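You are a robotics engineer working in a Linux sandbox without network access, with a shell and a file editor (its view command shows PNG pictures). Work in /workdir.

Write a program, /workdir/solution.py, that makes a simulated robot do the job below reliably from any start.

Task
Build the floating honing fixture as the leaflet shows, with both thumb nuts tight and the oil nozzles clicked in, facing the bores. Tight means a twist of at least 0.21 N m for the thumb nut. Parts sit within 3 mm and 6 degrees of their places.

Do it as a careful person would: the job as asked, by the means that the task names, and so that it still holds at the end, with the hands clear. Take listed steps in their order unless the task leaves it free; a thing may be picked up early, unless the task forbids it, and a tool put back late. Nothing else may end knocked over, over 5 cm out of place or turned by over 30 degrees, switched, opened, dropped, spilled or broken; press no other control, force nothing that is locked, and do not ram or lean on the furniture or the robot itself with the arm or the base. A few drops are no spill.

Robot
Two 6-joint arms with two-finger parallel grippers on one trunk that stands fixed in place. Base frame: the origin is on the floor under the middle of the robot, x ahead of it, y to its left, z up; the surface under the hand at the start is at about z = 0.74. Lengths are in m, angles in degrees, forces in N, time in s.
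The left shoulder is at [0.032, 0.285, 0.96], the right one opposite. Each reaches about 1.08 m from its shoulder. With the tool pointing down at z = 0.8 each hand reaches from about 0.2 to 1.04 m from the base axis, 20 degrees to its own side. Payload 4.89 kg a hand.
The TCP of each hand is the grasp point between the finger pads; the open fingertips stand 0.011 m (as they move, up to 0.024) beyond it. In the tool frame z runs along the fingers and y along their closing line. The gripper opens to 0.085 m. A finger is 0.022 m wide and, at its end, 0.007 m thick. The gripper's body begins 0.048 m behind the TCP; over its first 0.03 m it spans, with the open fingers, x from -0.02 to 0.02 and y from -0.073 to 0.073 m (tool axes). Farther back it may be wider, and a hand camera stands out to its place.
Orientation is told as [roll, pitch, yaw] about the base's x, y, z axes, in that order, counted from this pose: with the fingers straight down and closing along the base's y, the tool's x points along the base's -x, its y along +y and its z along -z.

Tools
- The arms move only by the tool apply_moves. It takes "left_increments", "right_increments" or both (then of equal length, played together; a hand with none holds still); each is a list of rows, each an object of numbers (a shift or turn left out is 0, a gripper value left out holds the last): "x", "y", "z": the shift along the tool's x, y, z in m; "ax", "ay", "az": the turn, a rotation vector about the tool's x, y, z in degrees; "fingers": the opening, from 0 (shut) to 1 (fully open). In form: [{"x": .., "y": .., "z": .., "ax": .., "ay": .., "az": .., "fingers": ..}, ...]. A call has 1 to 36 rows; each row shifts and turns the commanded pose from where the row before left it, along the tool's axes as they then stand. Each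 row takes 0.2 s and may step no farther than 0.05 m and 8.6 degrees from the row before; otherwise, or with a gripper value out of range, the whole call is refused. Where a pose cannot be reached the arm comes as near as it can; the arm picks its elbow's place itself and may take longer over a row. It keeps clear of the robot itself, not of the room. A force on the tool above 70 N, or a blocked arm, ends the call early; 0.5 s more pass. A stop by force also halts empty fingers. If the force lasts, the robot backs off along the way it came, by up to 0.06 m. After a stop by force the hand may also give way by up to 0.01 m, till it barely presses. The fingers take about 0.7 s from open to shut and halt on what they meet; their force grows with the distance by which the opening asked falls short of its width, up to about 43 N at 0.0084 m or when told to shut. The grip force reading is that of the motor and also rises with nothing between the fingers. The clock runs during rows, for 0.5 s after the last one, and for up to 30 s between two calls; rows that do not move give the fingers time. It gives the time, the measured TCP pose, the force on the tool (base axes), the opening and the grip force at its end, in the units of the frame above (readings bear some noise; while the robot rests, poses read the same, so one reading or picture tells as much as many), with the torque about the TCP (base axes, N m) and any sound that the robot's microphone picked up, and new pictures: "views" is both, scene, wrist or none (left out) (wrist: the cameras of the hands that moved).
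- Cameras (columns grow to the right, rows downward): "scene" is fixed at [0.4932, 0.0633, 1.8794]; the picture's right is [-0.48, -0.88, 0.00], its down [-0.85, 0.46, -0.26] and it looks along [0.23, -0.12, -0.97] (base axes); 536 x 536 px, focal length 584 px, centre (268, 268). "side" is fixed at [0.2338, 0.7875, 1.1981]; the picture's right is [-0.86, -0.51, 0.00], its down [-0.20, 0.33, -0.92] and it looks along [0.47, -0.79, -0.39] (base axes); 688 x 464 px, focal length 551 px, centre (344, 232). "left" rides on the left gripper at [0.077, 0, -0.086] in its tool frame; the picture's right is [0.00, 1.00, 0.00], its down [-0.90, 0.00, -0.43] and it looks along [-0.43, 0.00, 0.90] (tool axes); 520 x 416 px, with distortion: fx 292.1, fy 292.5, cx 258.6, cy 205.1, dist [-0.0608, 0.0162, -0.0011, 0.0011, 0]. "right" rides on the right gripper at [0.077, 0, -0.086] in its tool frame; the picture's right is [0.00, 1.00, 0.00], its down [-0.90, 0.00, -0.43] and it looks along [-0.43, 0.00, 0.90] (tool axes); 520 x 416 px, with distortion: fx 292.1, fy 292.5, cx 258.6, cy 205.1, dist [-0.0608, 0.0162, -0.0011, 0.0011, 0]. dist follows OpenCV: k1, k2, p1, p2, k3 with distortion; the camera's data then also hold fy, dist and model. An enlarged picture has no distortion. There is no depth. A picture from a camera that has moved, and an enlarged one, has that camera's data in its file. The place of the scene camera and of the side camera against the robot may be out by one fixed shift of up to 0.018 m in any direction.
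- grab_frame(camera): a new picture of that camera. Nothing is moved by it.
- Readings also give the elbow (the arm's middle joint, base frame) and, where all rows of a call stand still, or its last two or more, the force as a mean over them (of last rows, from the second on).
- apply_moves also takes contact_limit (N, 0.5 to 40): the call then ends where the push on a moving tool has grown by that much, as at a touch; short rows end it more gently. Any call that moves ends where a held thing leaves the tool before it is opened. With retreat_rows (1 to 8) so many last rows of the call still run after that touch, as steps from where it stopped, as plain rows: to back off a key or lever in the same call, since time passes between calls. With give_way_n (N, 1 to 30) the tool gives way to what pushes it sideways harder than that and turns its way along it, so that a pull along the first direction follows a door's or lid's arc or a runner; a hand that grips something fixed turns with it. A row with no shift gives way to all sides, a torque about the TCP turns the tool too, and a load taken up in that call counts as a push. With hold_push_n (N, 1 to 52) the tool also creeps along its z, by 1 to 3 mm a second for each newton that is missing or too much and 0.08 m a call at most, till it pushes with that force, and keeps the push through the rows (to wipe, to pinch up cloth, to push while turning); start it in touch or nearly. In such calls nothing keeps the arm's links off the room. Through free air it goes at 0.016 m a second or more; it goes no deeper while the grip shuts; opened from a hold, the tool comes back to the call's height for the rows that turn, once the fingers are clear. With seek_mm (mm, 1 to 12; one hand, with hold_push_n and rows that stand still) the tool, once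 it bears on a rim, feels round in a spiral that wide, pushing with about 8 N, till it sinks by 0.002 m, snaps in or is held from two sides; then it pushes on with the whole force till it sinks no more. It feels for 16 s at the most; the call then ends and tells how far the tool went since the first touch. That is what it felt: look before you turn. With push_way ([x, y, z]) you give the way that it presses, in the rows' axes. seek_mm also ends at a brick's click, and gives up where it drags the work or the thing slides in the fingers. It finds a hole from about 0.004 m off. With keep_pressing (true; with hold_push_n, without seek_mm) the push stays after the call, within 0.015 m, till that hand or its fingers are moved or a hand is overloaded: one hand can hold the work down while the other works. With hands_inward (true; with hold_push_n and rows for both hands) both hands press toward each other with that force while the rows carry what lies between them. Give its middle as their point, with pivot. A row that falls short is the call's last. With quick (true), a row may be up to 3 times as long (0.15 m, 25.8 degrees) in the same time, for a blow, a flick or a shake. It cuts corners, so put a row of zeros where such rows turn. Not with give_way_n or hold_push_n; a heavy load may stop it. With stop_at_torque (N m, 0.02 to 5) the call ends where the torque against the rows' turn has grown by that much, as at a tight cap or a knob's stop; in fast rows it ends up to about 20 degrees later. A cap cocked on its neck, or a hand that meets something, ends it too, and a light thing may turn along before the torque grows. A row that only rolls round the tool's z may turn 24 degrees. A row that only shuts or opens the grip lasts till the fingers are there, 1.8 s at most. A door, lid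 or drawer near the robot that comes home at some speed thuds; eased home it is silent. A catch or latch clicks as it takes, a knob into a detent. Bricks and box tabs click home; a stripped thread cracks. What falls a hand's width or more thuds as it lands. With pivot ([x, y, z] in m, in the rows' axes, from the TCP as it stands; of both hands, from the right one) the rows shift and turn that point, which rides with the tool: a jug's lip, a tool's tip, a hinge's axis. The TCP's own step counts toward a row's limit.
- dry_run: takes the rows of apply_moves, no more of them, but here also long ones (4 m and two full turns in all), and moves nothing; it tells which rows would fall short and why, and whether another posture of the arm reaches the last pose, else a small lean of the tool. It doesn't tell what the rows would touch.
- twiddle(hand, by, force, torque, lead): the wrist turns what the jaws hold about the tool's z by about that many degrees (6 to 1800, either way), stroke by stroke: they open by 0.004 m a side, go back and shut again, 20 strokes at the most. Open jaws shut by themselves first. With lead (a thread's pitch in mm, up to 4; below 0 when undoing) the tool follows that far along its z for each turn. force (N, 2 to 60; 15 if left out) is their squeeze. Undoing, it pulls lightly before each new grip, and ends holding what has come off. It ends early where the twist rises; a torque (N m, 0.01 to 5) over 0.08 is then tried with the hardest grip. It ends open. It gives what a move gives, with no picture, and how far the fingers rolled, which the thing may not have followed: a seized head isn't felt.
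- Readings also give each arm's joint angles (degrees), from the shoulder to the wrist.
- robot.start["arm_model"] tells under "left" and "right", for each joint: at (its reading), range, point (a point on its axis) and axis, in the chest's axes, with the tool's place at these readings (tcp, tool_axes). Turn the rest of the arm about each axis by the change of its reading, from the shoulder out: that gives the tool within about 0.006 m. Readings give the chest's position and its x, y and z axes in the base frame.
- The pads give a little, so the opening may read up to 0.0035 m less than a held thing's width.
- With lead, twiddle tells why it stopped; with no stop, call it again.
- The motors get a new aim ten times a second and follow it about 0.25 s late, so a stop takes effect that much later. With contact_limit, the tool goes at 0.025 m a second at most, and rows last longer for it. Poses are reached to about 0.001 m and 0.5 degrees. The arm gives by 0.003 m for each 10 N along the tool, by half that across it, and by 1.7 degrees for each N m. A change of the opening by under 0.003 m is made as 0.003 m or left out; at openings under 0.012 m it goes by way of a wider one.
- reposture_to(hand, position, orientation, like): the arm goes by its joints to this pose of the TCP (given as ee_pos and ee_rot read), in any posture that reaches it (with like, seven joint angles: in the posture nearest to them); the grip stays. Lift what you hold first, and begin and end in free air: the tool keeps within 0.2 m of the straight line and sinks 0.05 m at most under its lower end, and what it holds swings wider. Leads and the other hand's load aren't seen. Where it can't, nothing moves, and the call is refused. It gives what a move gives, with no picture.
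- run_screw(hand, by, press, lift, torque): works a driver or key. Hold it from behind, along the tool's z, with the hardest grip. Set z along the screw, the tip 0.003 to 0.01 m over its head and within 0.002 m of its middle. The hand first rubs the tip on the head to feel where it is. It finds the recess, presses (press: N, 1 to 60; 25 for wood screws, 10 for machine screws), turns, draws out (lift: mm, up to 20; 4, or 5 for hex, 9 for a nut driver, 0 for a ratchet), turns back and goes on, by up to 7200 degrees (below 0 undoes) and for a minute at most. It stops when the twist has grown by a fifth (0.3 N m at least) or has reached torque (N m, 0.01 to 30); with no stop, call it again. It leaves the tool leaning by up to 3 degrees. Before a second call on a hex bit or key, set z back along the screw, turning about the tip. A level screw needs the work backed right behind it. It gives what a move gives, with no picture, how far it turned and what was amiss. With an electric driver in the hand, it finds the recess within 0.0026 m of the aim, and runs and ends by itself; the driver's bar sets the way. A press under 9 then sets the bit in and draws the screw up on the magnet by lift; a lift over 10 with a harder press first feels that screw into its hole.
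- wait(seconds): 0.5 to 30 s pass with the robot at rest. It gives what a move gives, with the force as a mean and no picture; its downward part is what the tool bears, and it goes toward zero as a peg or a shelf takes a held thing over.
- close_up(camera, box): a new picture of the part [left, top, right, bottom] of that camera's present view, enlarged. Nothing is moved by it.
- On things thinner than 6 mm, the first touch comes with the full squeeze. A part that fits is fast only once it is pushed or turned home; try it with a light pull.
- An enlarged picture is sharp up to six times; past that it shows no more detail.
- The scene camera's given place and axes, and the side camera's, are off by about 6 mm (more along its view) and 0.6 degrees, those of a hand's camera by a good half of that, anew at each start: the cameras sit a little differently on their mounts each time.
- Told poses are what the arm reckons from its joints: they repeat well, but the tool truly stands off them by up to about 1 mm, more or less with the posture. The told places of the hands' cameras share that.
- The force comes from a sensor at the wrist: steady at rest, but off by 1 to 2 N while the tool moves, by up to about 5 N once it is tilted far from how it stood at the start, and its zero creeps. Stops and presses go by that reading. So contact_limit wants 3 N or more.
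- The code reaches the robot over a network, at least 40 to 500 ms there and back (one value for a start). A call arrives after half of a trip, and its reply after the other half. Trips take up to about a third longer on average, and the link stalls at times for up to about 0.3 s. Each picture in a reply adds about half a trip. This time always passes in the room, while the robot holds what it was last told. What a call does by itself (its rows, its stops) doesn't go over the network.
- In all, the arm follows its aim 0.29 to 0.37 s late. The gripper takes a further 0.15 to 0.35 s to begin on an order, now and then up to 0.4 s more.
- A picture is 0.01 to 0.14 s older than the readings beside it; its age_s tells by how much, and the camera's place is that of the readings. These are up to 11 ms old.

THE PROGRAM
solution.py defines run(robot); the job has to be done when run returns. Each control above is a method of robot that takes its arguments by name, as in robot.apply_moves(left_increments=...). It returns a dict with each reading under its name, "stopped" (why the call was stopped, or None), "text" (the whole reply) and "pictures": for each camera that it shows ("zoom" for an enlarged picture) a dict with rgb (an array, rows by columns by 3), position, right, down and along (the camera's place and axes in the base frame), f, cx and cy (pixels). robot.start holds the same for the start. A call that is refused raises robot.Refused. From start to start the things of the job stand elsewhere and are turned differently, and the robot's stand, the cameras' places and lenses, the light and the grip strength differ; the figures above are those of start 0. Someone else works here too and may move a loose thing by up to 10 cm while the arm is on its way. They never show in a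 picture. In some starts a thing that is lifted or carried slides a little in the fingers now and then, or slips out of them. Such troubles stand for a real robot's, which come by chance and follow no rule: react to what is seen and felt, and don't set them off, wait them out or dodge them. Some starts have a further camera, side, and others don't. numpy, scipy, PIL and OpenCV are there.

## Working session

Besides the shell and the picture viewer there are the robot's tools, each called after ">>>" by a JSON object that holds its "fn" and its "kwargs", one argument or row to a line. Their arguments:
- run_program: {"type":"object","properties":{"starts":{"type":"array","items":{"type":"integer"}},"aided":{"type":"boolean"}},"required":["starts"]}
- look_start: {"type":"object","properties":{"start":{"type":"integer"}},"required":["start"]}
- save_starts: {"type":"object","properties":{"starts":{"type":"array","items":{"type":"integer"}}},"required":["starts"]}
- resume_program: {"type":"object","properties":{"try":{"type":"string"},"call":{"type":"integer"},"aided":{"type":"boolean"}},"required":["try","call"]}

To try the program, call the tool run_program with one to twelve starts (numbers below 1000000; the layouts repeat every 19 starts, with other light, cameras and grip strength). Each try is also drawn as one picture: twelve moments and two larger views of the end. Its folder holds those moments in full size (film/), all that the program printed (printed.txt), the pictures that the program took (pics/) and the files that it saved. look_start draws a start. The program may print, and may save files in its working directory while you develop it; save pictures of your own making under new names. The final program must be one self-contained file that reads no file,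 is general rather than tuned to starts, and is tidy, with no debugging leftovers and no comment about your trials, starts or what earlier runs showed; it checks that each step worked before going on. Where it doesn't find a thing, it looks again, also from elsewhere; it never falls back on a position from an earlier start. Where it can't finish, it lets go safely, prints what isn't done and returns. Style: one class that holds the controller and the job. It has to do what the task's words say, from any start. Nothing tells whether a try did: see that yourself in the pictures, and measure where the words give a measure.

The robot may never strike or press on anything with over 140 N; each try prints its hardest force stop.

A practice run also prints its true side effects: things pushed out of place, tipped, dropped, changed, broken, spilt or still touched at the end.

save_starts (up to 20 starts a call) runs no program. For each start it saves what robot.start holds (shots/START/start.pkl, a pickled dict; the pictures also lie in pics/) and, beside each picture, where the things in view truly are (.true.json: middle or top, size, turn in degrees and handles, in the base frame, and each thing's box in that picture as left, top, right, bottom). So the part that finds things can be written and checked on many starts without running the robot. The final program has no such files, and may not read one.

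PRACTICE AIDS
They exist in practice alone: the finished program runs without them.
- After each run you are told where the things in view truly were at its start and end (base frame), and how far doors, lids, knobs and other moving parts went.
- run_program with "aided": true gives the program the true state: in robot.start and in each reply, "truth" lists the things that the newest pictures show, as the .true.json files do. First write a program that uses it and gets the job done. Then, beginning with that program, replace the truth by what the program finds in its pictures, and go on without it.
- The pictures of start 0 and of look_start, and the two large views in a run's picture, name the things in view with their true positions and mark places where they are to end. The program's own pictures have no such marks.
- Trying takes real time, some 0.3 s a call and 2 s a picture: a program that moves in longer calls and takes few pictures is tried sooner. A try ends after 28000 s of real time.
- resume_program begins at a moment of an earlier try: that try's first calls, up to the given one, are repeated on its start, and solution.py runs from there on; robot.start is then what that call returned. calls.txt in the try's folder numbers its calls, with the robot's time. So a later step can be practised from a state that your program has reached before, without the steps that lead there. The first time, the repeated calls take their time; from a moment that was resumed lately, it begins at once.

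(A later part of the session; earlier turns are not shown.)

>>> {"fn": "resume_program", "kwargs": {
  "try": "037_start243",
  "call": 98,
  "aided": true
}}

```text
start 243: the program ran to its end; ended at 337 s after 71 calls; force stops 0; side effects: none; picture: runs/039_start243/film.png
truly, at the start (base frame, m): bronze guide sleeve middle [0.747, 0.165, 0.749], turned 6.0 degrees; brass float ring middle [0.916, -0.009, 0.748], turned 147.0 degrees; black nest middle [0.665, 0.038, 0.749], turned 106.0 degrees; raw bushing middle [0.857, -0.167, 0.75], turned 100.0 degrees; spacer sleeve middle [0.712, -0.304, 0.761], turned 167.0 degrees; bronze guide sleeve middle [0.753, 0.478, 0.749], turned -60.0 degrees; brass float ring middle [0.808, 0.288, 0.748], turned -18.0 degrees; black nest middle [0.697, 0.35, 0.749], turned -173.0 degrees; raw bushing middle [0.758, -0.218, 0.75], turned 80.0 degrees; spacer sleeve middle [0.779, -0.287, 0.761], turned 47.0 degrees; blue clamp bridge middle [0.783, 0.407, 0.752], turned -102.0 degrees; thumb nut middle [0.684, -0.044, 0.75], turned -79.0 degrees; oil nozzle middle [0.738, 0.011, 0.754], turned 164.0 degrees; thumb nut middle [0.707, -0.114, 0.75], turned 179.0 degrees; oil nozzle middle [0.848, -0.432, 0.745], turned 84.0 degrees
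truly, at the end (base frame, m): bronze guide sleeve middle [0.809, 0.037, 0.764], turned -53.0 degrees; brass float ring middle [0.916, -0.009, 0.748], turned 147.0 degrees; black nest middle [0.665, 0.038, 0.749], turned 106.0 degrees; raw bushing middle [0.857, -0.167, 0.75], turned 100.0 degrees; spacer sleeve middle [0.712, -0.304, 0.761], turned 167.0 degrees; bronze guide sleeve middle [0.753, 0.478, 0.749], turned -60.0 degrees; brass float ring middle [0.808, 0.288, 0.748], turned -18.0 degrees; black nest middle [0.697, 0.35, 0.749], turned -173.0 degrees; raw bushing middle [0.758, -0.218, 0.75], turned 80.0 degrees; spacer sleeve middle [0.779, -0.287, 0.761], turned 47.0 degrees; blue clamp bridge middle [0.783, 0.407, 0.752], turned -102.0 degrees; thumb nut middle [0.684, -0.044, 0.75], turned -79.0 degrees; oil nozzle middle [0.603, 0.13, 0.745], turned 131.0 degrees; thumb nut middle [0.707, -0.114, 0.75], turned 179.0 degrees; oil nozzle middle [0.848, -0.432, 0.745], turned 84.0 degrees; leaflet middle [1.095, -0.066, 0.873], turned -93.0 degrees
[{'name': 'bronze guide sleeve', 'centre': [0.809, 0.037, 0.764], 'size': [0.037, 0.037, 0.019], 'yaw': -53.0, 'tilt': 22, 'foot_top_z': [0.747, 0.781]}, {'name': 'bronze guide sleeve', 'centre': [0.753, 0.478, 0.749], 'size': [0.037, 0.037, 0.019], 'yaw': -60.0, 'tilt': 0, 'foot_top_z': [0.74, 0.759]}]
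Mishap: the left hand has missed the guide sleeve.
Mishap: the left hand has missed the guide sleeve.
```

```bash
cd /workdir; cut -c1-230 runs/038_start243/log.txt | tail -22
```

```text
cut: runs/038_start243/log.txt: No such file or directory
```

```bash
cd /workdir && md5sum final_v1.py solution.py && wc -l final_v1.py src/*.py && cat build.sh && cat runs/039_start243/log.txt | head -120
```

```text
f9d863f8bcc2fa86792576e951fca2a2  final_v1.py
d0e634a7522174556e5c26f3af32d445  solution.py
  2164 final_v1.py
   157 src/1_geometry.py
   218 src/2_shapes.py
   402 src/3_vision.py
   542 src/4_planning.py
   845 src/5_job.py
  4328 total
#!/bin/bash
cd /workdir; cat src/[0-9]*.py > main.py; cp main.py solution.py
for f in "$@"; do cat $f >> solution.py; done
[23 237s] calib left [-0.5 -2.9 -3. ][ 0.3 -0.1  0.3] plate [810.    0.6 759.9] tilt0.0 yaw-0.0
[39 277s] calib right [-1.7 -0.1  3.1][ 0.1 -0.2  0.2] plate [809.1   1.  760.5] tilt0.0 yaw0.0
[39 277s] lack {}
[39 277s] CHECKPOINT 39
[45 294s] inspect left guide sleeve [805.3  41.6 767.4] tilt21.9 yaw-1.6 moved [-7.1  3.   2. ] sup=0.28 col=0.61 sig=1.00 mer=0.20
[45 294s] GRASP left guide sleeve (0, 13.3, 0, 0) cost 1.3 open 51.0
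[50 305s] closed 50.8 of 37.0 F [0.1, -0.5, -0.3] 0.0
[50 305s] !!! the left hand has missed the guide sleeve
[63 316s] survey [] lack {}
[63 316s] CHECKPOINT 63
[65 328s] inspect left guide sleeve [803.4  39.5 767.4] tilt21.9 yaw-1.6 moved [-1.9 -2.1  0. ] sup=0.26 col=0.65 sig=1.00 mer=0.19
[65 328s] GRASP left guide sleeve (0, 13.3, 0, 0) cost 1.1 open 51.0
[70 337s] closed 50.4 of 37.0 F [0.5, -0.5, 0.0] 0.1
[70 337s] !!! the left hand has missed the guide sleeve
```

```bash
cd /workdir && cat src/5_job.py | sed -n 1,430p
```

```text
# ---------------------------------------------------------------------------------------------
# The controller and the job. A step that goes wrong raises RuntimeError and is tried again.
# ---------------------------------------------------------------------------------------------

HOVER = 60.0
TABLE_GUESS = 740.0
NUT_TORQUE, NUT_PITCH, NUT_RUN = 0.3, 1.25, 2200
GRIP_PUSH = 30
TRIES = 10


def plan_of(cost, hand, part, pick, place=None, drag=None):
    """What to do next with a part: bring it to a place, drag it that way, or else set it aside."""
    return Record(cost=cost, hand=hand, part=part, pick=pick, place=place, drag=drag)


class FixtureBuilder:
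    def __init__(self, robot):
        self.robot = robot
        self.readings = dict(robot.start)
        self.lenses = robot.start["pictures"]
        self.shoulders = {hand: self.shoulder_of(hand) for hand in HANDS}
        self.mounts = {hand: inverse(self.tool(hand)) @ told_pose(self.lenses[hand]) for hand in HANDS}
        self.corrections = {camera: np.eye(4) for camera in self.lenses}
        self.woods = {camera: wood_chroma(picture["rgb"]) for camera, picture in self.lenses.items()}
        self.table = TABLE_GUESS
        self.plate = None
        self.plate_poses = {}  # as each arm reckons it
        self.things = []
        self.holds = dict.fromkeys(HANDS)
        self.doubts = []  # finds that a closer look did not bear out
        self.drops = []  # where something left the fingers
        self.snags = []  # tool poses at which the fingers met something
        self.clicked = False
        self.shaken = False  # whether a mishap may have pushed the nests

    # ---- Moving -------------------------------------------------------------------------------

    def shoulder_of(self, hand):
        points = self.readings["arm_model"][hand]["point"]
        local = np.array([points[0][0], points[0][1], points[1][2]])
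        return 1000 * (self.readings["chest position"] + local @ np.array(self.readings["chest axes"]))

    def tool(self, hand):
        pose = frame(1000 * np.array(self.readings[hand + "_ee_pos"]))
        pose[:3, :3] = Rotation.from_euler("xyz", self.readings[hand + "_ee_rot"], degrees=True).as_matrix()
        return pose @ DOWN

    def opening(self, hand):
        return 1000 * self.readings[hand + "_opening"]

    def call(self, control, **arguments):
        """Runs a control of the robot, notes its readings and sees that nothing has left the fingers."""
        self.readings.update(getattr(self.robot, control)(**arguments))
        self.clicked |= "snap" in self.readings["text"] or "click" in self.readings["text"]
        for hand, hold in self.holds.items():
            if hold and self.opening(hand) < hold.width - 6:
                self.holds[hand] = None
                self.drops.append(self.tool(hand)[:2, 3])
                raise RuntimeError(f"the {hold.part.kind} has slipped out of the {hand} hand")
        return self.readings["stopped"]

    def play(self, hand, rows, **options):
        """Plays rows till they end or are stopped; tells why they were stopped."""
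        for first in range(0, len(rows), 36):
            stopped = self.call("apply_moves", **{hand + "_increments": rows[first:first + 36]}, **options)
            if stopped:
                return stopped
        return None

    def move(self, hand, *goals, stride=32.0, **options):
        """Moves in straight lines through the poses; tells why it was stopped."""
        rows, pose = [], self.tool(hand)
        for goal in goals:
            way = inverse(pose) @ goal
            count = int(max(norm(way[:3, 3]) / stride, norm(turn_of(way)) / 8.3)) + 1
            turn = turn_of(way) / count
            for index in range(count):
                shift = way[:3, 3] @ frame(turn=index * turn)[:3, :3] / count / 1000
                rows.append(dict(zip(("x", "y", "z", "ax", "ay", "az"), map(float, (*shift, *turn)))))
            pose = goal
        return self.play(hand, rows, **options)

    def miss(self, hand, goal):
        return apart(self.tool(hand), goal)

    def reach(self, hand, *goals, within=3.0, **options):
        """Moves through free air and sees that the last pose is reached."""
        stopped = self.move(hand, *goals, **options)
        for _ in range(2):
            if not stopped and self.miss(hand, goals[-1]) > within:
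                stopped = self.move(hand, goals[-1], **options)
        if stopped or self.miss(hand, goals[-1]) > 6:
            raise RuntimeError(f"the {hand} hand did not get through: {stopped or 'out of reach'}")

    def rise(self, hand, height):
        self.reach(hand, within_reach(self.shoulders[hand], shifted(self.tool(hand), height * Z)), stride=15)

    def set_opening(self, hand, opening):
        if abs(self.opening(hand) - opening) > 2:
            self.play(hand, [{"fingers": float(np.clip(opening / FULL_OPENING, 0, 1))}])

    def travel(self, hand, goal):
        """Up, across and down to a pose, with the hand, its load and the arm clear of all things."""
        shoulder, hold, start = self.shoulders[hand], self.holds[hand], self.tool(hand)
        if self.miss(hand, goal) < 2:
            return
        if not self.holds[self.other(hand)]:
            self.park(self.other(hand))
        clouds = hand_clouds(hold.width, hold.width) if hold else hand_clouds(0, FULL_OPENING)
        load = np.vstack([*clouds, carry(hold.grip, SHAPES[hold.part.kind].cloud[::5])] if hold else clouds)
        way = clear_way(shoulder, arc(shoulder, start, goal), load, self.ground().wide)
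        if way[0][2, 3] > start[2, 3] + 3:
            self.reach(hand, way[0], within=6, stride=20)
        self.reach(hand, *way[1:], stride=45)
        goal = within_reach(shoulder, goal)
        if self.miss(hand, goal) > 3:
            self.reach(hand, goal, stride=20, contact_limit=12)

    @staticmethod
    def other(hand):
        return HANDS[hand == "left"]

    def park(self, hand):
        """Takes a hand to its own side, out of the other's way and out of the scene camera's."""
        shoulder, start = self.shoulders[hand], self.tool(hand)
        goal = frame(shoulder + (300, 130 * np.sign(shoulder[1]), 40)) @ DOWN
        if self.miss(hand, goal) > 20:
            way = [within_reach(shoulder, shifted(pose, max(0, self.table + 190 - pose[2, 3]) * Z))
                   for pose in arc(shoulder, start, goal)]
            self.reach(hand, way[0], within=6, stride=20)
            self.reach(hand, *way[1:], within=6, stride=45)

    # ---- Looking ------------------------------------------------------------------------------

    def ground(self, *ignored):
        held = [hold.part for hold in self.holds.values() if hold]
        return relief(without(self.things, *ignored, *held), self.table)

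    def close_up(self, camera, box_of_pixels):
        return self.robot.close_up(camera=camera, box=[int(edge) for edge in box_of_pixels])["pictures"]["zoom"]

    def sharp_picture(self, camera, count):
        """The camera's whole view, from count by count enlarged parts."""
        height, width = self.lenses[camera]["rgb"].shape[:2]
        size = np.array([width, height]) // count + 2
        corners = product(*(np.linspace(0, end, count).astype(int) for end in (width, height) - size))
        return mosaic([self.close_up(camera, (*corner, *(corner + size))) for corner in corners])

    def scene_view(self):
        for hand in HANDS:
            self.park(hand)
        picture = self.sharp_picture("scene", 3)
        return view_of(picture, told_pose(picture) @ self.corrections["scene"], self.woods["scene"])

    def hand_view(self, hand, points=None):
        """A view from a hand's camera, enlarged to the given points."""
        lens, tool = self.lenses[hand], self.tool(hand)
        size = np.array(lens["rgb"].shape[1::-1])
        low, span = np.zeros(2), size
        if points is not None:
            camera = Record(pose=tool @ self.mounts[hand], f=lens["f"], centre=np.array([lens["cx"], lens["cy"]]))
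            pixels = np.clip(project(camera, points), 0, size)
            span = size * np.clip(((np.ptp(pixels, axis=0) + 30) / size).max(), 0.2, 1)
            low = np.clip((pixels.min(0) + pixels.max(0) - span) / 2, 0, size - span)
        picture = self.close_up(hand, (*low, *(low + span)))
        opening = self.holds[hand].width if self.holds[hand] else self.opening(hand)
        fingers, body = hand_solids(opening, opening)
        return view_of(picture, told_pose(picture) @ self.corrections[hand], self.woods[hand],
                       placed(fingers + body[:3], tool))

    def viewpoint(self, hand, point, roll, offset):
        """The hand upright, rolled against its arm, with the point at that offset from it."""
        shoulder = self.shoulders[hand]
        tool = frame(point, (posture(shoulder, frame(point) @ DOWN).swivel - roll) * Z) @ DOWN
        return within_reach(shoulder, tool @ frame(-np.array(offset)))

    def look_down_at(self, hand, point, roll, offset):
        self.travel(hand, self.viewpoint(hand, point, roll, offset))
        self.set_opening(hand, FULL_OPENING)
        return self.hand_view(hand)

    def touch_plate(self, hand):
        """The height at which this hand's fingertips meet the plate."""
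        ground, shoulder = self.ground(), self.shoulders[hand]
        spots = carry(self.plate.pose, grid((-30, 30), spread(75, 15)))
        yaw = heading(self.plate.pose[:3, 0])
        tools = [frame(spot + (tip_reach(0) + 2) * Z, yaw * Z) @ DOWN for spot in spots]
        middle = self.plate.pose[1, 3]
        tool = min(tools, key=lambda pose: access(shoulder, pose, 0, ground)[0] + 0.004 * abs(pose[1, 3] - middle))
        self.travel(hand, shifted(tool, 25 * Z))
        self.set_opening(hand, 0)
        self.reach(hand, shifted(tool, 8 * Z), contact_limit=6)
        if not self.move(hand, shifted(tool, -14 * Z), stride=1.2, contact_limit=4):
            raise RuntimeError("the fingers did not meet the plate")
        height = self.tool(hand)[2, 3] - tip_reach(0)
        self.rise(hand, 30)
        return height

    def calibrate(self, hand):
        """Finds how the hand's camera sits, and where the plate is for this arm, from several views."""
        shape, views = SHAPES["plate"], []
        for roll, offset in ((-120, (20, 0, 150)), (0, (40, 90, 210)), (0, (40, -90, 210)), (120, (10, 0, 130))):
            views.append(self.look_down_at(hand, carry(self.plate.pose, 12 * X), roll, offset))
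            views[-1].blockers += solids_of(thing for thing in self.things if thing.loose)
        fits = [search(shape, [self.plate.pose], grid(spread(40, 2), spread(40, 2)), view, 3.0,
                       [5, 5, 20, 0.01, 0.01, 2], 1)[0] for view in views]
        self.move_world(frame(np.mean([found.pose[:3, 3] for found in fits], axis=0),
                              np.mean([heading(found.pose[:3, 0]) for found in fits]) * Z))
        pose = self.plate.pose.copy()
        pose[2, 3] = self.touch_plate(hand)
        result = fit(shape, pose, views, [5, 5, 0.01, 0.01, 0.01, 2], 4.0, mount_slack=[4, 4, 4, 0.6, 0.6, 0.6])
        if result.support < 0.6:
            raise RuntimeError(f"the {hand} camera does not show the plate clearly")
        self.corrections[hand] = self.corrections[hand] @ result.mount
        self.plate_poses[hand] = result.pose
        self.move_world(result.pose)

    def move_world(self, plate_pose):
        """Takes everything known along with a better measure of the plate."""
        change = plate_pose @ inverse(self.plate.pose)
        for thing in self.things:
            thing.pose = change @ thing.pose
        camera = told_pose(self.lenses["scene"])
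        self.corrections["scene"] = inverse(camera) @ change @ camera @ self.corrections["scene"]
        self.table = plate_pose[2, 3] - PLATE_HEIGHT

    def get_bearings(self):
        """Finds the plate and all that is round it, and ties the three cameras to it."""
        view = self.scene_view()
        plates = find_plate(view, self.table)
        if not plates or plates[0].merit < 0.5:
            raise RuntimeError("the base plate is not to be seen")
        found = plates[0].pose
        pose = frame((*found[:2, 3], self.table + PLATE_HEIGHT), heading(found[:3, 0]) * Z)
        change = pose @ inverse(found)
        view.pose = change @ view.pose
        fit(SHAPES["plate"], pose, [view], [0.01] * 6, 2.0, mount_slack=[5, 5, 5, 0.3, 0.3, 0.3])
        self.corrections["scene"] = inverse(told_pose(self.lenses["scene"])) @ view.pose
        self.plate = Record(kind="plate", pose=pose, loose=False)
        self.things = [self.plate] + find_surroundings(view, self.plate)
        self.things += find_loose_parts(view, self.things, self.table)
        for hand in HANDS:
            self.calibrate(hand)
        self.look_around()

    def survey(self):
        """Finds all loose parts anew; what was measured closely is kept where it still holds."""
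        view, measured = self.scene_view(), [part for part in self.loose() if part.measured]
        self.things = without(self.things, *self.loose())
        for part in find_loose_parts(view, self.things, self.table, self.doubts, measured):
            self.things.append(next((old for old in measured if coincide(old, part)), part))
        self.look_around()

    def covers(self):
        """The bridge, if it lies on top of something that it may hide."""
        return [part for part in self.loose("bridge")
                if not part.moves and not lies_flat("bridge", part.pose, self.table)]

    def look_around(self):
        """Looks with the hands' cameras for the parts that the scene camera does not show: where
        something was dropped, then all over the bench."""
        spots = self.drops[-1:] + [(x, side * y) for side in (1, -1)
                                   for x, y in ((780, 60), (780, 330), (620, 480), (520, 160))]
        for x, y in spots:
            if not any(lacking(self.things, kind) for kind in PART_COUNTS) or self.covers():
                return
            view = self.look_down_at(HANDS[int(y < 0)], (x, y, self.table), 0, (10, 0, 220))
            self.things += find_loose_parts(view, self.things, self.table, self.doubts)
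        self.doubts = []

    def part_view(self, hand, part, margin=8):
        reach = SHAPES[part.kind].extent + margin
        view = self.hand_view(hand, np.vstack([centre_of(part) + reach * spokes(8), cloud_of(part)[::7]]))
        view.blockers += solids_of(near(without(self.things, part), centre_of(part), 60))
        return view

    def inspect(self, hand, part):
        """Measures a loose part closely with the hand's camera."""
        shape, view = unmarked(SHAPES[part.kind]), self.part_view(hand, part)
        fixed = near(without(self.things, *self.loose()), centre_of(part), 80)
        lowest = cloud_of(part)[:, 2].min()
        turns, lifts = (0,), (0,)
        if part.kind in ("bridge", "nozzle") or lowest > self.table + 3:
            lifts = [lift for lift in spread(15, 3) if lowest + lift > self.table - 4]
        if not upright(part.pose):
            turns = (0, -5, 5)
        poses = [turned_about(part.pose, turn * Z, centre_of(part)) for turn in turns]
        fits = search(shape, poses, grid(spread(14, 2), spread(14, 2), lifts), view, 2.0, [3, 3, 4, 6, 6, 6])
        best = likeliest(shape, fits, fixed, self.table)
        if best.merit < 0.66:
            wider = self.part_view(hand, part, 40)
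            claim(wider, [(SHAPES[thing.kind], thing.pose) for thing in fixed], 1.0)
            other = likeliest(shape, find_again(part.kind, wider, part.pose), fixed, self.table)
            if other.merit > max(best.merit + 0.06, 0.55):
                best, view = other, wider
        part.measured = best.merit > 0.45
        if not part.measured:
            self.doubts.append(Record(kind=part.kind, pose=part.pose))
            raise RuntimeError(f"the {part.kind} is not where it was seen")
        floor = floor_at(self.plate, carry(best.pose, shape.middle))
        props = solids_of(near(without(self.things, part), centre_of(part), shape.extent + 40))
        part.pose = settled(part.kind, best, view, floor, props)

    def inspect_seat(self, hand, part, place):
        """Sees that a part, which has just been let go, sits at its place; tells how far it is turned."""
        shape, seat = SHAPES[part.kind], self.plate_poses[hand] @ place
        part.pose = seat
        view = self.part_view(hand, part)
        found = fit(shape, seat, [view], [2, 2, 1.5, 2, 2, 1], 2.0)
        part.pose = turned_to_match(part.kind, found.pose, view)
        way = inverse(seat) @ part.pose
        off, tilt = norm(way[:3, 3] * (1, 1, 0.8)), angle_between(way[:3, 2], Z)
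        if found.merit < 0.45 or off > STEPS[part.kind].play or tilt > 5:
            raise RuntimeError(f"the {part.kind} does not sit right")
        return wrapped(heading(way[:3, 0]), SYMMETRY.get(part.kind, 1))

    def inspect_hold(self, hand, watcher=None):
        """Measures how the part sits in the fingers, as it may have slid; the other hand may watch."""
        hold, tool = self.holds[hand], self.tool(hand)
        kind, shape, pose = hold.part.kind, SHAPES[hold.part.kind], tool @ hold.grip
        pads = carry(tool, (tip_reach(hold.width) - 5) * Z)
        poses = [turned_about(pose, turn * tool[:3, 1], pads) for turn in sorted(spread(15, 3), key=abs)]
        view = self.hand_view(watcher or hand, np.vstack([carry(each, shape.cloud[::7]) for each in poses[:7]]))
        view.blockers += solids_of(near(without(self.things, hold.part), carry(pose, shape.middle), 80))
        if watcher:
            view.blockers += placed(sum(hand_solids(hold.width, hold.width), []), tool)
        shifts = grid(spread(9, 1.5), spread(3, 1.5), spread(9, 1.5)) @ tool[:3, :3].T
        roll = 10 if kind == "nozzle" else 1.5
        fits = [fit(shape, pose, [view], [1, 1, 0.3, roll / 3, 1.5, 2], 1.0, tool)]
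        fits += [fit(shape, each, [view], [1, 1, 1.5, roll / 3, 1.5, 2], 1.0, tool) for each in poses]
        fits += search(shape, poses, shifts, view, 1.5, [3, 2, 3, roll, 6, 3], 2, tool)
        best = max(fits, key=lambda found: found.support + 0.1 * found.colour + 0.05 * (found is fits[0]))
        if best.support < 0.45:
            raise RuntimeError(f"the {kind} sits askew in the {hand} hand")
        hold.grip = inverse(tool) @ (turned_to_match(kind, best.pose, view) if kind in SYMMETRY else best.pose)

    def inspect_plate(self, hand):
        """Measures the plate anew for this arm as it now stands."""
        view, hold, others = self.hand_view(hand), self.holds[hand], without(self.things, self.plate)
        if hold:
            view.blockers += placed(SHAPES[hold.part.kind].solids, self.tool(hand) @ hold.grip)
            others = without(others, hold.part)
        view.blockers += solids_of(near(others, self.plate.pose[:3, 3], 140))
        found = fit(SHAPES["plate"], self.plate_poses[hand], [view], [0.8, 0.8, 0.01, 0.01, 0.01, 0.1], 1.2)
        return found.pose if found.support > 0.5 else self.plate_poses[hand]

    def inspect_float(self, hand, nest):
        """How far a nest has floated along its slots, as seen from the front; inf if that is not clear."""
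        self.travel(hand, self.plate_poses[hand] @ nest.place @ frame((-25, 0, 85)) @ DOWN)
        self.set_opening(hand, FULL_OPENING)
        seat, view = self.inspect_plate(hand) @ nest.place, self.part_view(hand, nest, 14)
        stack = [solid for solid in view.blockers if norm(solid[0][:2, 3] - nest.pose[:2, 3]) < 1]
        shape = altered(SHAPES["nest"], solids=SHAPES["nest"].solids + placed(stack, inverse(nest.pose)))
        view.blockers = without(view.blockers, *stack)
        fits = [fit(shape, seat @ frame(off * X), [view], [2, 0.5, 0.3, 0.3, 0.3, 0.3], 1.0) for off in spread(12, 2)]
        best = max(fits, key=lambda found: found.merit)
        return carry(inverse(seat), best.pose[:3, 3])[0] if best.merit > 0.45 else np.inf

    # ---- Planning -----------------------------------------------------------------------------

    def pick_options(self, hand, part, ground, grips=None):
        """The grips that a hand can make on a part. Those near to where the hand is cost a little
        less, and those where the fingers have met something before cost much more."""
        tool, grips = self.tool(hand), grips or grips_of(part.kind, part.pose)

        def extra_cost(pose):
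            snags = sum(apart(snag, pose) < 18 for snag in self.snags)
            return min(apart(tool, shifted(pose, HOVER * Z)) / 40, 0.8) + 15 * snags

        return grip_options(self.shoulders[hand], grips, part.pose, ground, 40, extra_cost)

    def loose(self, kind=None):
        return [thing for thing in self.things if thing.loose and kind in (None, thing.kind)]

    def plan_aside(self, part, patience=2):
        """The grip that moves a part to a free spot, or else one of the parts that are in its way."""
        others = near(without(self.loose(), part), centre_of(part), 150)
        others.sort(key=lambda other: gap_between(other, part))
        covers = [other for other in others if lies_on(other, part)]
        ground = self.ground(part)
        plans = [plan_of(pick.cost + 7 * (1 + part.moves), hand, part, pick)
                 for hand in HANDS if not covers for pick in self.pick_options(hand, part, ground).values()]
        for other in (covers or others[:4]) if patience else ():
            if not plans and (covers or any(self.pick_options(hand, part, self.ground(part, other)) for hand in HANDS)):
                plans = [altered(plan, cost=plan.cost + 7) for plan in self.plan_aside(other, patience - 1)]
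        if not plans and not covers and part.kind == "bridge":
            plans = self.plan_drags(part, ground)
        if not plans and not covers and part.measured:
            plans = self.plan_shoves(part, ground) or self.plan_cramped(part, ground)
        for other in others[:3] if patience and part.measured else ():
            if not plans and not other.moves and gap_between(other, part) < 45:
                plans = self.plan_aside(other, 0)
        return sorted(plans, key=lambda plan: plan.cost)[:1]

    def plan_drags(self, part, ground):
        """The clear ways to slide the bridge, where it cannot be lifted, to where it can be, or else
        toward an arm."""
        cloud, plans = cloud_of(part)[::7], []
        picks = [(hand, pick) for hand in HANDS
                 for pick in self.pick_options(hand, part, ground, dragging_grips()).values()]
        picks.sort(key=lambda each: each[1].cost)
        for way in spokes(48):
            fitting = picks[:4] + picks[4::6]
            for drag in np.arange(20, 241, 20)[:, None] * way:
                fitting = [(hand, pick) for hand, pick in fitting if
                           access(self.shoulders[hand], shifted(pick.tool, drag), pick.grip.width, ground)[0] < np.inf]
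                if not fitting or heights_over(ground.easy, cloud + drag).min() < -2:
                    break
                hand, pick = fitting[0]
                gain = -np.diff(norm(centre_of(part) + [0 * drag, drag] - self.shoulders[hand]))[0]
                plans.append(plan_of(60 + pick.cost - gain / 8, hand, part, pick, drag=drag))
        for plan in sorted(plans, key=lambda each: each.cost):
            moved = shifted(part.pose, plan.drag)
            if any(access(shoulder, moved @ grip.pose, grip.width, ground)[0] < 4
                   for grip in standing_grips("bridge")[::3] for shoulder in self.shoulders.values()):
                return [plan]
        return [plan for plan in plans if plan.cost < 59 + plan.pick.cost]

    def plan_cramped(self, part, ground):
        """Grips with the edges of the pads, and with little room round the hand."""
        grips = [altered(grip, pose=grip.pose @ frame((side, 0, -back)))
                 for grip in grips_of(part.kind, part.pose) for side, back in product((-6, 6), (0, 5))]
        return [plan_of(100 + pick.cost, hand, part, pick) for hand in HANDS
                for pick in self.pick_options(hand, part, altered(ground, wide=ground.easy), grips).values()]

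    def plan_shoves(self, part, ground):
        """The clear ways to push a part, which cannot be gripped where it lies, with the shut fingers."""
```

```bash
cd /workdir && cat src/5_job.py | sed -n 430,850p
```

```text
        """The clear ways to push a part, which cannot be gripped where it lies, with the shut fingers."""
        cloud, with_part, plans = cloud_of(part)[::3], self.ground(), []
        for way in (spin(Z, heading(self.plate.pose[:3, 0]) + turn)[:3, 0] for turn in np.arange(0, 360, 22.5)):
            rubs = [(heights_over(ground.tight, cloud + gone * way) < -2).sum() for gone in range(0, 71, 10)]
            length = 10 * np.argmax(np.append(rubs, np.inf) > rubs[0] + 1) - 10
            options = []
            for hand, shoulder in self.shoulders.items() if length >= 30 else ():
                for tool, cost in shoving_poses(shoulder, part, way):
                    cost += access(shoulder, tool, 0, with_part)[0]
                    for gone in range(length, 0, -10) if cost < np.inf else ():
                        cost += access(shoulder, shifted(tool, gone * way), 0, ground)[0] / 5
                    options.append(plan_of(cost, hand, part, Record(tool=tool, opening=0), drag=length * way))
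            for plan in sorted((option for option in options if option.cost < np.inf), key=lambda each: each.cost)[:1]:
                moved = Record(kind=part.kind, pose=shifted(part.pose, (length - 7) * way))
                picks = [pick.cost for hand in HANDS for pick in self.pick_options(hand, moved, ground).values()]
                plan.cost += 60 + min(picks + [80]) + centre_of(moved)[0] / 20
                plans.append(plan)
        return plans

    def plan_direct(self, part, places):
        """The grips after which a part can go to one of the places without being set down."""
        ground, plans = self.ground(part), []
        if any(lies_on(other, part) for other in near(without(self.loose(), part), centre_of(part), 100)):
            return plans
        for hand in HANDS:
            picks = self.pick_options(hand, part, ground)
            for place in places if picks else ():
                lying = part.kind == "nozzle" and not upright(part.pose)
                puts = self.put_options(self.other(hand) if lying else hand, part.kind, place, ground)
                if lying:
                    meetings = [(pick, self.meeting(hand, inverse(pick.grip.pose), pick.grip.width, puts))
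                                for key, pick in picks.items() if fit_to_pass_on(key)]
                    pairs = [(pick, meeting.cost / 2) for pick, meeting in meetings if meeting]
                else:
                    pairs = [(picks[key], puts[key].cost) for key in picks.keys() & puts.keys()]
                plans += [plan_of(pick.cost + 2 * cost, hand, part, pick, place) for pick, cost in pairs]
        return plans

    def put_options(self, hand, kind, place, ground):
        grips = [grip for grip in standing_grips(kind) if kind != "thumb nut" or grip.key[0] == 0]
        return grip_options(self.shoulders[hand], grips, self.plate.pose @ place, ground, STEPS[kind].depth + 8)

    def plan(self, kind, places):
        """The next move on the way to bringing a part of this kind to one of the places."""
        on_plate = self.on_plate()
        if any(part.kind != kind for part in on_plate):
            parts = [part for part in on_plate if part.kind != kind]
            plans = [plan for part in parts for plan in self.plan_aside(part)]
        elif lacking(self.things, kind) and self.covers():
            parts = self.covers()
            plans = self.plan_aside(parts[0])
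        else:
            parts = on_plate or self.loose(kind)
            plans = [plan for part in parts for plan in self.plan_direct(part, places)]
            ground = self.ground(*parts)
            if not plans and not any(self.put_options(hand, kind, place, ground) for hand in HANDS for place in places):
                spot = (self.plate.pose @ places[0])[:3, 3]
                parts = near(without(self.loose(), *parts), spot, 100)
            if min((plan.cost for plan in plans), default=np.inf) > 9:
                plans += [plan for part in parts for plan in self.plan_aside(part)]
        plans += [self.plan_look(part) for part in parts if not part.measured]
        if not plans:
            self.doubts += [Record(kind=part.kind, pose=part.pose) for part in parts]
            for part in self.loose():
                part.measured = False
            raise RuntimeError(f"no {kind} can be gripped")
        return min(plans, key=lambda plan: plan.cost)

    def plan_look(self, part):
        """A close look at a part, for when no grip on it is known."""
        hand = HANDS[int(centre_of(part)[1] < 0)]
        return plan_of(500, hand, part, Record(tool=self.viewpoint(hand, centre_of(part), 0, (10, 0, 40))))

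    def on_plate(self):
        return [part for part in self.loose() if lies_on(part, self.plate)]

    def meeting(self, giver, grip, width, puts):
        """Where the giver holds out a nozzle so that the other hand can take it by one of the puts' grips."""
        taker, best = self.other(giver), None
        side = np.sign(self.shoulders[taker][1])
        for put in sorted(puts.values(), key=lambda option: option.cost):
            if best and put.cost > best.cost or not hands_clear(grip @ put.grip.pose, width, put.grip.width):
                continue
            for yaw, lean in product((0, -25, 25), (45, 30, 60)):
                pose = frame((620, 0, self.table + 130), yaw * Z) @ spin(X, -side * lean)
                pose = pose @ spin(Z, side * 90 - heading(grip[2, :3])) @ frame(-55 * Z)
                give, take = pose @ inverse(grip), pose @ put.grip.pose
                cost = 2 * put.cost + abs(yaw) / 25 + abs(lean - 45) / 15
                cost += strain(self.shoulders[giver], give) + strain(self.shoulders[taker], take)
                if max(give[2, 2], take[2, 2]) < -0.45 and cost < (best.cost if best else np.inf):
                    best = Record(cost=cost, tool=give, grip=put.grip)
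        return best

    def free_spot(self, hand, up):
        """A tool pose that sets the held part down, that way up, on a clear spot which both arms reach.
        The top of a part that is yet to be stood up should not face away from them."""
        hold, shoulder, ground = self.holds[hand], self.shoulders[hand], self.ground()
        kind, tool = hold.part.kind, self.tool(hand)
        pose = levelled(kind, tool @ hold.grip, self.table, up)
        tips = carry(pose @ inverse(hold.grip), hand_clouds(hold.width, hold.width + 9)[0])[:, 2].min()
        pose = shifted(pose, max(0, self.table + 1 - tips) * Z - carry(pose, SHAPES[kind].middle) * (1, 1, 0))
        room = cv2.distanceTransform((ground.tight < self.table + 1).astype(np.uint8), cv2.DIST_L2, 3)
        footprint, choices = carry(pose, SHAPES[kind].cloud[::23]), []
        for turn, spot in product(range(0, 360, 30), grid(range(530, 780, 20), spread(300, 20))):
            gap = pixel_values(room, map_cells(carry(frame(spot, turn * Z), footprint)), 0).min()
            if gap > 22:
                far = max(norm((spot - each)[:2]) for each in self.shoulders.values())
                goal = frame(spot, turn * Z) @ pose @ inverse(hold.grip)
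                cost = max(0, 55 - gap) / 6 + max(0, far - 800) / 15 + norm((spot - tool[:3, 3])[:2]) / 200
                cost += 8 * (kind in ONE_WAY_UP) * max(0, (goal @ hold.grip)[0, 2] + 0.2)
                choices.append((cost + norm(turn_of(inverse(tool) @ goal)) / 120, goal))
        best = Record(cost=np.inf)
        for cost, goal in sorted(choices, key=lambda choice: choice[0]):
            if cost < best.cost:
                effort, opening = access(shoulder, goal, hold.width, ground)
                best = min(best, Record(cost=cost + effort, tool=goal, opening=opening), key=lambda each: each.cost)
        return best if best.cost < np.inf else None

    def put_option(self, hand, target):
        """The best tool pose that brings the held part to a target. A nut has to be on the tool's axis."""
        hold, ground, tool = self.holds[hand], self.ground(), self.tool(hand)
        kind, options = hold.part.kind, []
        for pose in twins(kind, target):
            goal = pose @ inverse(hold.grip)
            cost, opening = access(self.shoulders[hand], shifted(goal, 1.5 * Z), hold.width, ground, STEPS[kind].depth)
            cost += norm(turn_of(inverse(tool) @ goal)) / 60
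            options.append(Record(cost=cost, tool=goal, opening=opening, grip=hold))
        best = min(options, key=lambda option: option.cost)
        askew = angle_between(hold.grip[:3, 2], -Z) > 3 or norm(hold.grip[:2, 3]) > 2.5
        if best.cost == np.inf or kind == "thumb nut" and askew:
            raise RuntimeError(f"the {kind} cannot be put in as it is held")
        return best

    # ---- Handling -----------------------------------------------------------------------------

    def close_on(self, hand, part, grip):
        """Shuts the fingers and sees that they have met something as wide as the part."""
        opening = self.opening(hand)
        self.set_opening(hand, 0)
        if abs(self.opening(hand) + 1 - grip.width) > 4.5:
            self.set_opening(hand, opening)
            self.doubts.append(Record(kind=part.kind, pose=part.pose))
            raise RuntimeError(f"the {hand} hand has missed the {part.kind}")
        self.holds[hand] = Record(part=part, grip=inverse(self.tool(hand)) @ part.pose, width=grip.width, up=grip.up)

    def come_down(self, hand, part, pick):
        """Lowers the fingers gently to either side of a part."""
        self.set_opening(hand, pick.opening)
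        self.reach(hand, shifted(pick.tool, 35 * Z), within=1.0, stride=15)
        if self.move(hand, pick.tool, stride=4, contact_limit=6) and self.tool(hand)[2, 3] > pick.tool[2, 3] + 2:
            self.snags.append(pick.tool)
            raise RuntimeError(f"the fingers met something beside the {part.kind}")

    def grasp(self, hand, part, pick):
        self.come_down(hand, part, pick)
        self.close_on(hand, part, pick.grip)

    def let_go(self, hand, opening, height=HOVER):
        hold, self.holds[hand] = self.holds[hand], None
        hold.part.pose = self.tool(hand) @ hold.grip
        self.set_opening(hand, opening)
        self.rise(hand, height)
        self.set_opening(hand, FULL_OPENING)

    def set_aside(self, hand):
        """Sets the held part down on a free spot of the table."""
        hold, part = self.holds[hand], self.holds[hand].part
        spot = self.free_spot(hand, hold.up) or self.free_spot(hand, -hold.grip[2, :3])
        if not spot:
            raise RuntimeError("there is no free spot on the table")
        self.travel(hand, shifted(spot.tool, 25 * Z))
        self.move(hand, shifted(spot.tool, -6 * Z), stride=3, contact_limit=4)
        self.let_go(hand, spot.opening)
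        part.pose = levelled(part.kind, part.pose, self.table)
        if part.pose[2, 2] < -0.7 and part.kind not in ONE_WAY_UP:
            part.pose = overturned(part.kind, part.pose)
        part.moves += 1

    def drag(self, hand, part, pick, way):
        """Slides a part over the table: held, or pushed by the shut fingers."""
        if pick.opening:
            self.grasp(hand, part, pick)
        else:
            self.come_down(hand, part, pick)
        start, lift = self.tool(hand), (2 if pick.opening else 0) * Z
        self.move(hand, shifted(start, lift), shifted(start, way + lift), stride=4, contact_limit=12)
        gone = self.tool(hand)[:3, 3] - start[:3, 3] - lift
        if pick.opening:
            self.move(hand, shifted(start, gone))
            self.let_go(hand, pick.opening)
        else:
            part.pose = shifted(part.pose, max(0, norm(gone) - 7) * unit(way))
            self.move(hand, shifted(start, gone - 4 * unit(way)))
            self.rise(hand, HOVER)

    def fetch(self, kind, places):
        """Ends with a part of this kind in a hand, gripped so that it can go to one of the places.
        A part is measured from over the planned grip, and again if that changes the plan."""
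        seen = []
        for _ in range(24):
            if not self.loose(kind):
                self.look_around()
            plan = self.plan(kind, places)
            hand, part, hover = plan.hand, plan.part, shifted(plan.pick.tool, HOVER * Z)
            looks = sum(each is part for each in seen)
            if not looks or self.miss(hand, hover) > 30:
                self.travel(hand, hover)
                if looks < 3:
                    self.set_opening(hand, FULL_OPENING)
                    self.inspect(hand, part)
                    seen.append(part)
                    continue
            if plan.drag is not None:
                self.drag(hand, part, plan.pick, plan.drag)
            else:
                self.grasp(hand, part, plan.pick)
                self.rise(hand, 25)
                if plan.place is not None:
                    return hand, plan.place
                self.set_aside(hand)
            if part.kind == "bridge" and any(lacking(self.things, each) for each in PART_COUNTS):
                self.survey()
            seen = []
        raise RuntimeError(f"no good grip on the {kind} was found")

    def hand_over(self, giver, place):
        """Passes a nozzle, held by its stem, to the other hand, which takes it by the head."""
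        taker, hold = self.other(giver), self.holds[giver]
        self.inspect_hold(giver)
        meeting = self.meeting(giver, hold.grip, hold.width, self.put_options(taker, "nozzle", place, self.ground()))
        if not meeting:
            raise RuntimeError("the nozzle cannot be passed on as it is held")
        self.travel(giver, meeting.tool)
        self.travel(taker, self.tool(giver) @ hold.grip @ meeting.grip.pose @ frame(-55 * Z))
        self.set_opening(taker, FULL_OPENING)
        self.inspect_hold(giver, taker)
        hold.part.pose = self.tool(giver) @ hold.grip
        tool = hold.part.pose @ meeting.grip.pose
        if norm(turn_of(inverse(self.tool(taker)) @ tool)) > 45:
            raise RuntimeError("the nozzle has turned in the fingers")
        self.set_opening(taker, 34)
        self.reach(taker, tool @ frame(-35 * Z), within=1.0, stride=10)
        self.reach(taker, tool, stride=4, contact_limit=6)
        self.close_on(taker, hold.part, meeting.grip)
        self.holds[giver] = None
        self.set_opening(giver, 34)
        self.reach(giver, self.tool(giver) @ frame(-80 * Z), stride=15)
        return taker

    def feel_down(self, hand, tool, depth):
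        """Lowers the held part toward a tool pose till it meets something; tells how far short it stops."""
        self.reach(hand, shifted(tool, (depth + 5) * Z), within=0.6, stride=8)
        self.move(hand, shifted(tool, -3.5 * Z), stride=2.5, contact_limit=9)
        return self.tool(hand)[2, 3] - tool[2, 3]

    def lower_in(self, hand, kind, place):
        """Lines the held part up over its place and lowers it as far as it goes by itself. As a nozzle
        goes in only a little way, it feels for the plate beside its hole where that is in doubt."""
        step, put = STEPS[kind], self.put_option(hand, self.plate_poses[hand] @ place)
        self.travel(hand, shifted(put.tool, step.hover * Z))
        for attempt in range(3):
            self.inspect_hold(hand)
            seat = self.inspect_plate(hand) @ place
            put, rest = self.put_option(hand, seat), step.rest
            if self.miss(hand, shifted(put.tool, step.hover * Z)) > 45:
                self.travel(hand, shifted(put.tool, step.hover * Z))
            if attempt and kind == "nozzle":
                rest = self.feel_down(hand, shifted(put.tool, 12 * seat[:3, 0]), step.depth) - 2
                self.rise(hand, 6)
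            if self.feel_down(hand, put.tool, step.depth) < rest:
                return put
            self.rise(hand, put.tool[2, 3] + step.hover - self.tool(hand)[2, 3])
        raise RuntimeError(f"the {kind} does not go in")

    def screw_down(self, hand):
        """Starts a nut on its stud and runs it down till it has twice stood the twist. A nut that
        jams on the way, or never comes tight, is taken off again."""
        self.play(hand, [{"az": 10.0}] * 9, hold_push_n=5)
        hold, self.holds[hand] = self.holds[hand], None
        rolled = stops = 0
        while stops < 2 and rolled < 2 * NUT_RUN:
            stopped = self.call("twiddle", hand=hand, by=900, torque=NUT_TORQUE, lead=NUT_PITCH)
            stops = stops + 1 if "torque" in (stopped or "") else 0
            rolled += max(self.readings["fingers rolled"], 100)
        if stops == 2 and rolled > 0.7 * NUT_RUN:
            return self.rise(hand, HOVER)
        for _ in range(5):
            if "come off" in (self.call("twiddle", hand=hand, by=-900, lead=-NUT_PITCH) or ""):
                self.holds[hand] = hold
                break
        raise RuntimeError("the thumb nut does not run down its stud")

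    def click_in(self, hand, put):
        """Pushes a nozzle into its hole till it is heard to take. Where that needs more than the grip
        can hold, the shut fingers press on its head."""
        part = self.holds[hand].part
        self.move(hand, shifted(put.tool, -9 * Z), stride=1.5, contact_limit=GRIP_PUSH)
        self.move(hand, shifted(self.tool(hand), 3 * Z))
        self.let_go(hand, put.opening, put.tool[2, 3] + HOVER - self.tool(hand)[2, 3])
        if not self.clicked:
            self.inspect(hand, part)
            tool = put.tool.copy()
            tool[:3, 3] = carry(part.pose, 92 * Z) - tip_reach(0) * tool[:3, 2]
            self.set_opening(hand, 0)
            self.reach(hand, shifted(tool, 10 * Z), within=0.6, stride=10)
            self.move(hand, shifted(tool, -5 * Z), stride=1.5, contact_limit=4)
            for force in (15, 25, 35, 44, 52):
                if not self.clicked:
                    self.play(hand, [{}] * 6, hold_push_n=force, push_way=(-tool[2, :3]).tolist())
            self.rise(hand, 40)
            self.set_opening(hand, FULL_OPENING)
        if not self.clicked:
            raise RuntimeError("the nozzle does not click in")

    def turn_back(self, hand, part, put, turn):
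        """Turns a nozzle in its hole."""
        self.grasp(hand, part, altered(put, tool=turned_about(put.tool, turn * Z, part.pose[:3, 3])))
        self.reach(hand, put.tool, within=0.6)
        self.let_go(hand, put.opening)

    def centre_nest(self, nest):
        """A nest floats along its slots. If it has been pushed off its middle, the fingers squeeze it
        back, and again with their aim put right if that leaves it off."""
        grips = [grip.pose for grip in standing_grips("nest") if grip.key[0] == 0 and abs(grip.pose[0, 1]) > 0.99]
        tools = [(hand, self.plate_poses[hand] @ nest.place @ frame(3 * Z) @ grip)
                 for hand in HANDS for grip in grips]
        hand, tool = min(tools, key=lambda each: strain(self.shoulders[each[0]], shifted(each[1], HOVER * Z)))
        for attempt in range(3):
            off = self.inspect_float(hand, nest)
            if abs(off) < 1.2 or attempt and off == np.inf:
                return
            if attempt:
                tool = shifted(tool, -np.clip(off, -2, 2) * self.plate.pose[:3, 0])
            self.travel(hand, shifted(tool, HOVER * Z))
            self.come_down(hand, nest, Record(tool=tool, opening=min(64 + 2 * abs(off), 80)))
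            self.reach(hand, tool, within=0.4)
            self.set_opening(hand, 52)
            self.set_opening(hand, 64)
            self.rise(hand, HOVER)

    # ---- The job ------------------------------------------------------------------------------

    def open_places(self, kind):
        taken = [thing.place for thing in self.things if thing.kind == kind and not thing.loose]
        return without(STEPS[kind].places, *taken)

    def fit_part(self, kind):
        """Brings a part of this kind to one of its open places and makes it fast there."""
        if self.shaken and not self.on_plate():
            nozzles = [thing.place[1, 3] for thing in self.things if thing.kind == "nozzle" and not thing.loose]
            for nest in self.things:
                if nest.kind == "nest" and not nest.loose and nest.place[1, 3] not in nozzles:
                    self.centre_nest(nest)
            self.shaken = False
        hand, place = self.fetch(kind, self.open_places(kind))
        part = self.holds[hand].part
        if kind == "nozzle" and not upright(part.pose):
            hand = self.hand_over(hand, place)
        self.clicked = False
        put = self.lower_in(hand, kind, place)
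        if kind == "thumb nut":
            self.screw_down(hand)
        elif kind == "nozzle":
            self.click_in(hand, put)
        else:
            self.let_go(hand, put.opening)
        turn = self.inspect_seat(hand, part, place)
        for _ in range(3):
            if kind == "nozzle" and abs(turn) > 3:
                self.turn_back(hand, part, put, turn)
                turn = self.inspect_seat(hand, part, place)
        if abs(turn) > 5:
            raise RuntimeError(f"the {kind} is turned the wrong way")
        part.pose, part.loose, part.place = self.plate.pose @ place, False, place

    def clear_hands(self):
        """Draws the hands out of whatever they were at, sets down what they hold and parks them."""
        for hand in sorted(HANDS, key=lambda each: bool(self.holds[each])):
            tool = self.tool(hand)
            if not self.holds[hand] and norm(tool[:3, 3] - self.tool(self.other(hand))[:3, 3]) < 150:
                self.reach(hand, tool @ frame(-60 * Z), stride=15)
            if self.holds[hand]:
                self.set_aside(hand)
            self.park(hand)
            self.set_opening(hand, FULL_OPENING)

    def persist(self, action, *arguments, survey=False):
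        """Does a step and tells whether it worked. After a mishap it clears the hands, looks at the
        table anew if that is asked for, and tries again."""
        for attempt in range(TRIES):
            try:
                if attempt:
                    self.clear_hands()
                if attempt and survey:
                    self.survey()
                action(*arguments)
                return True
            except (RuntimeError, self.robot.Refused, ValueError, LookupError, cv2.error) as mishap:
                print(f"Mishap: {mishap}.")
                self.shaken = True
        return False

    def build(self):
        """Takes the leaflet's steps in their order, and stops at one that cannot be done."""
        going = self.persist(self.get_bearings)
        for kind in STEPS:
            while going and self.open_places(kind):
                going = self.persist(self.fit_part, kind, survey=True)
        missing = [f"{len(self.open_places(kind))} x {kind}" for kind in STEPS if self.open_places(kind)]
        print("Not fitted: " + ", ".join(missing) if missing else "The fixture is built.")
        if not self.persist(self.clear_hands):
            print("The hands are not clear.")


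def run(robot):
    FixtureBuilder(robot).build()
```

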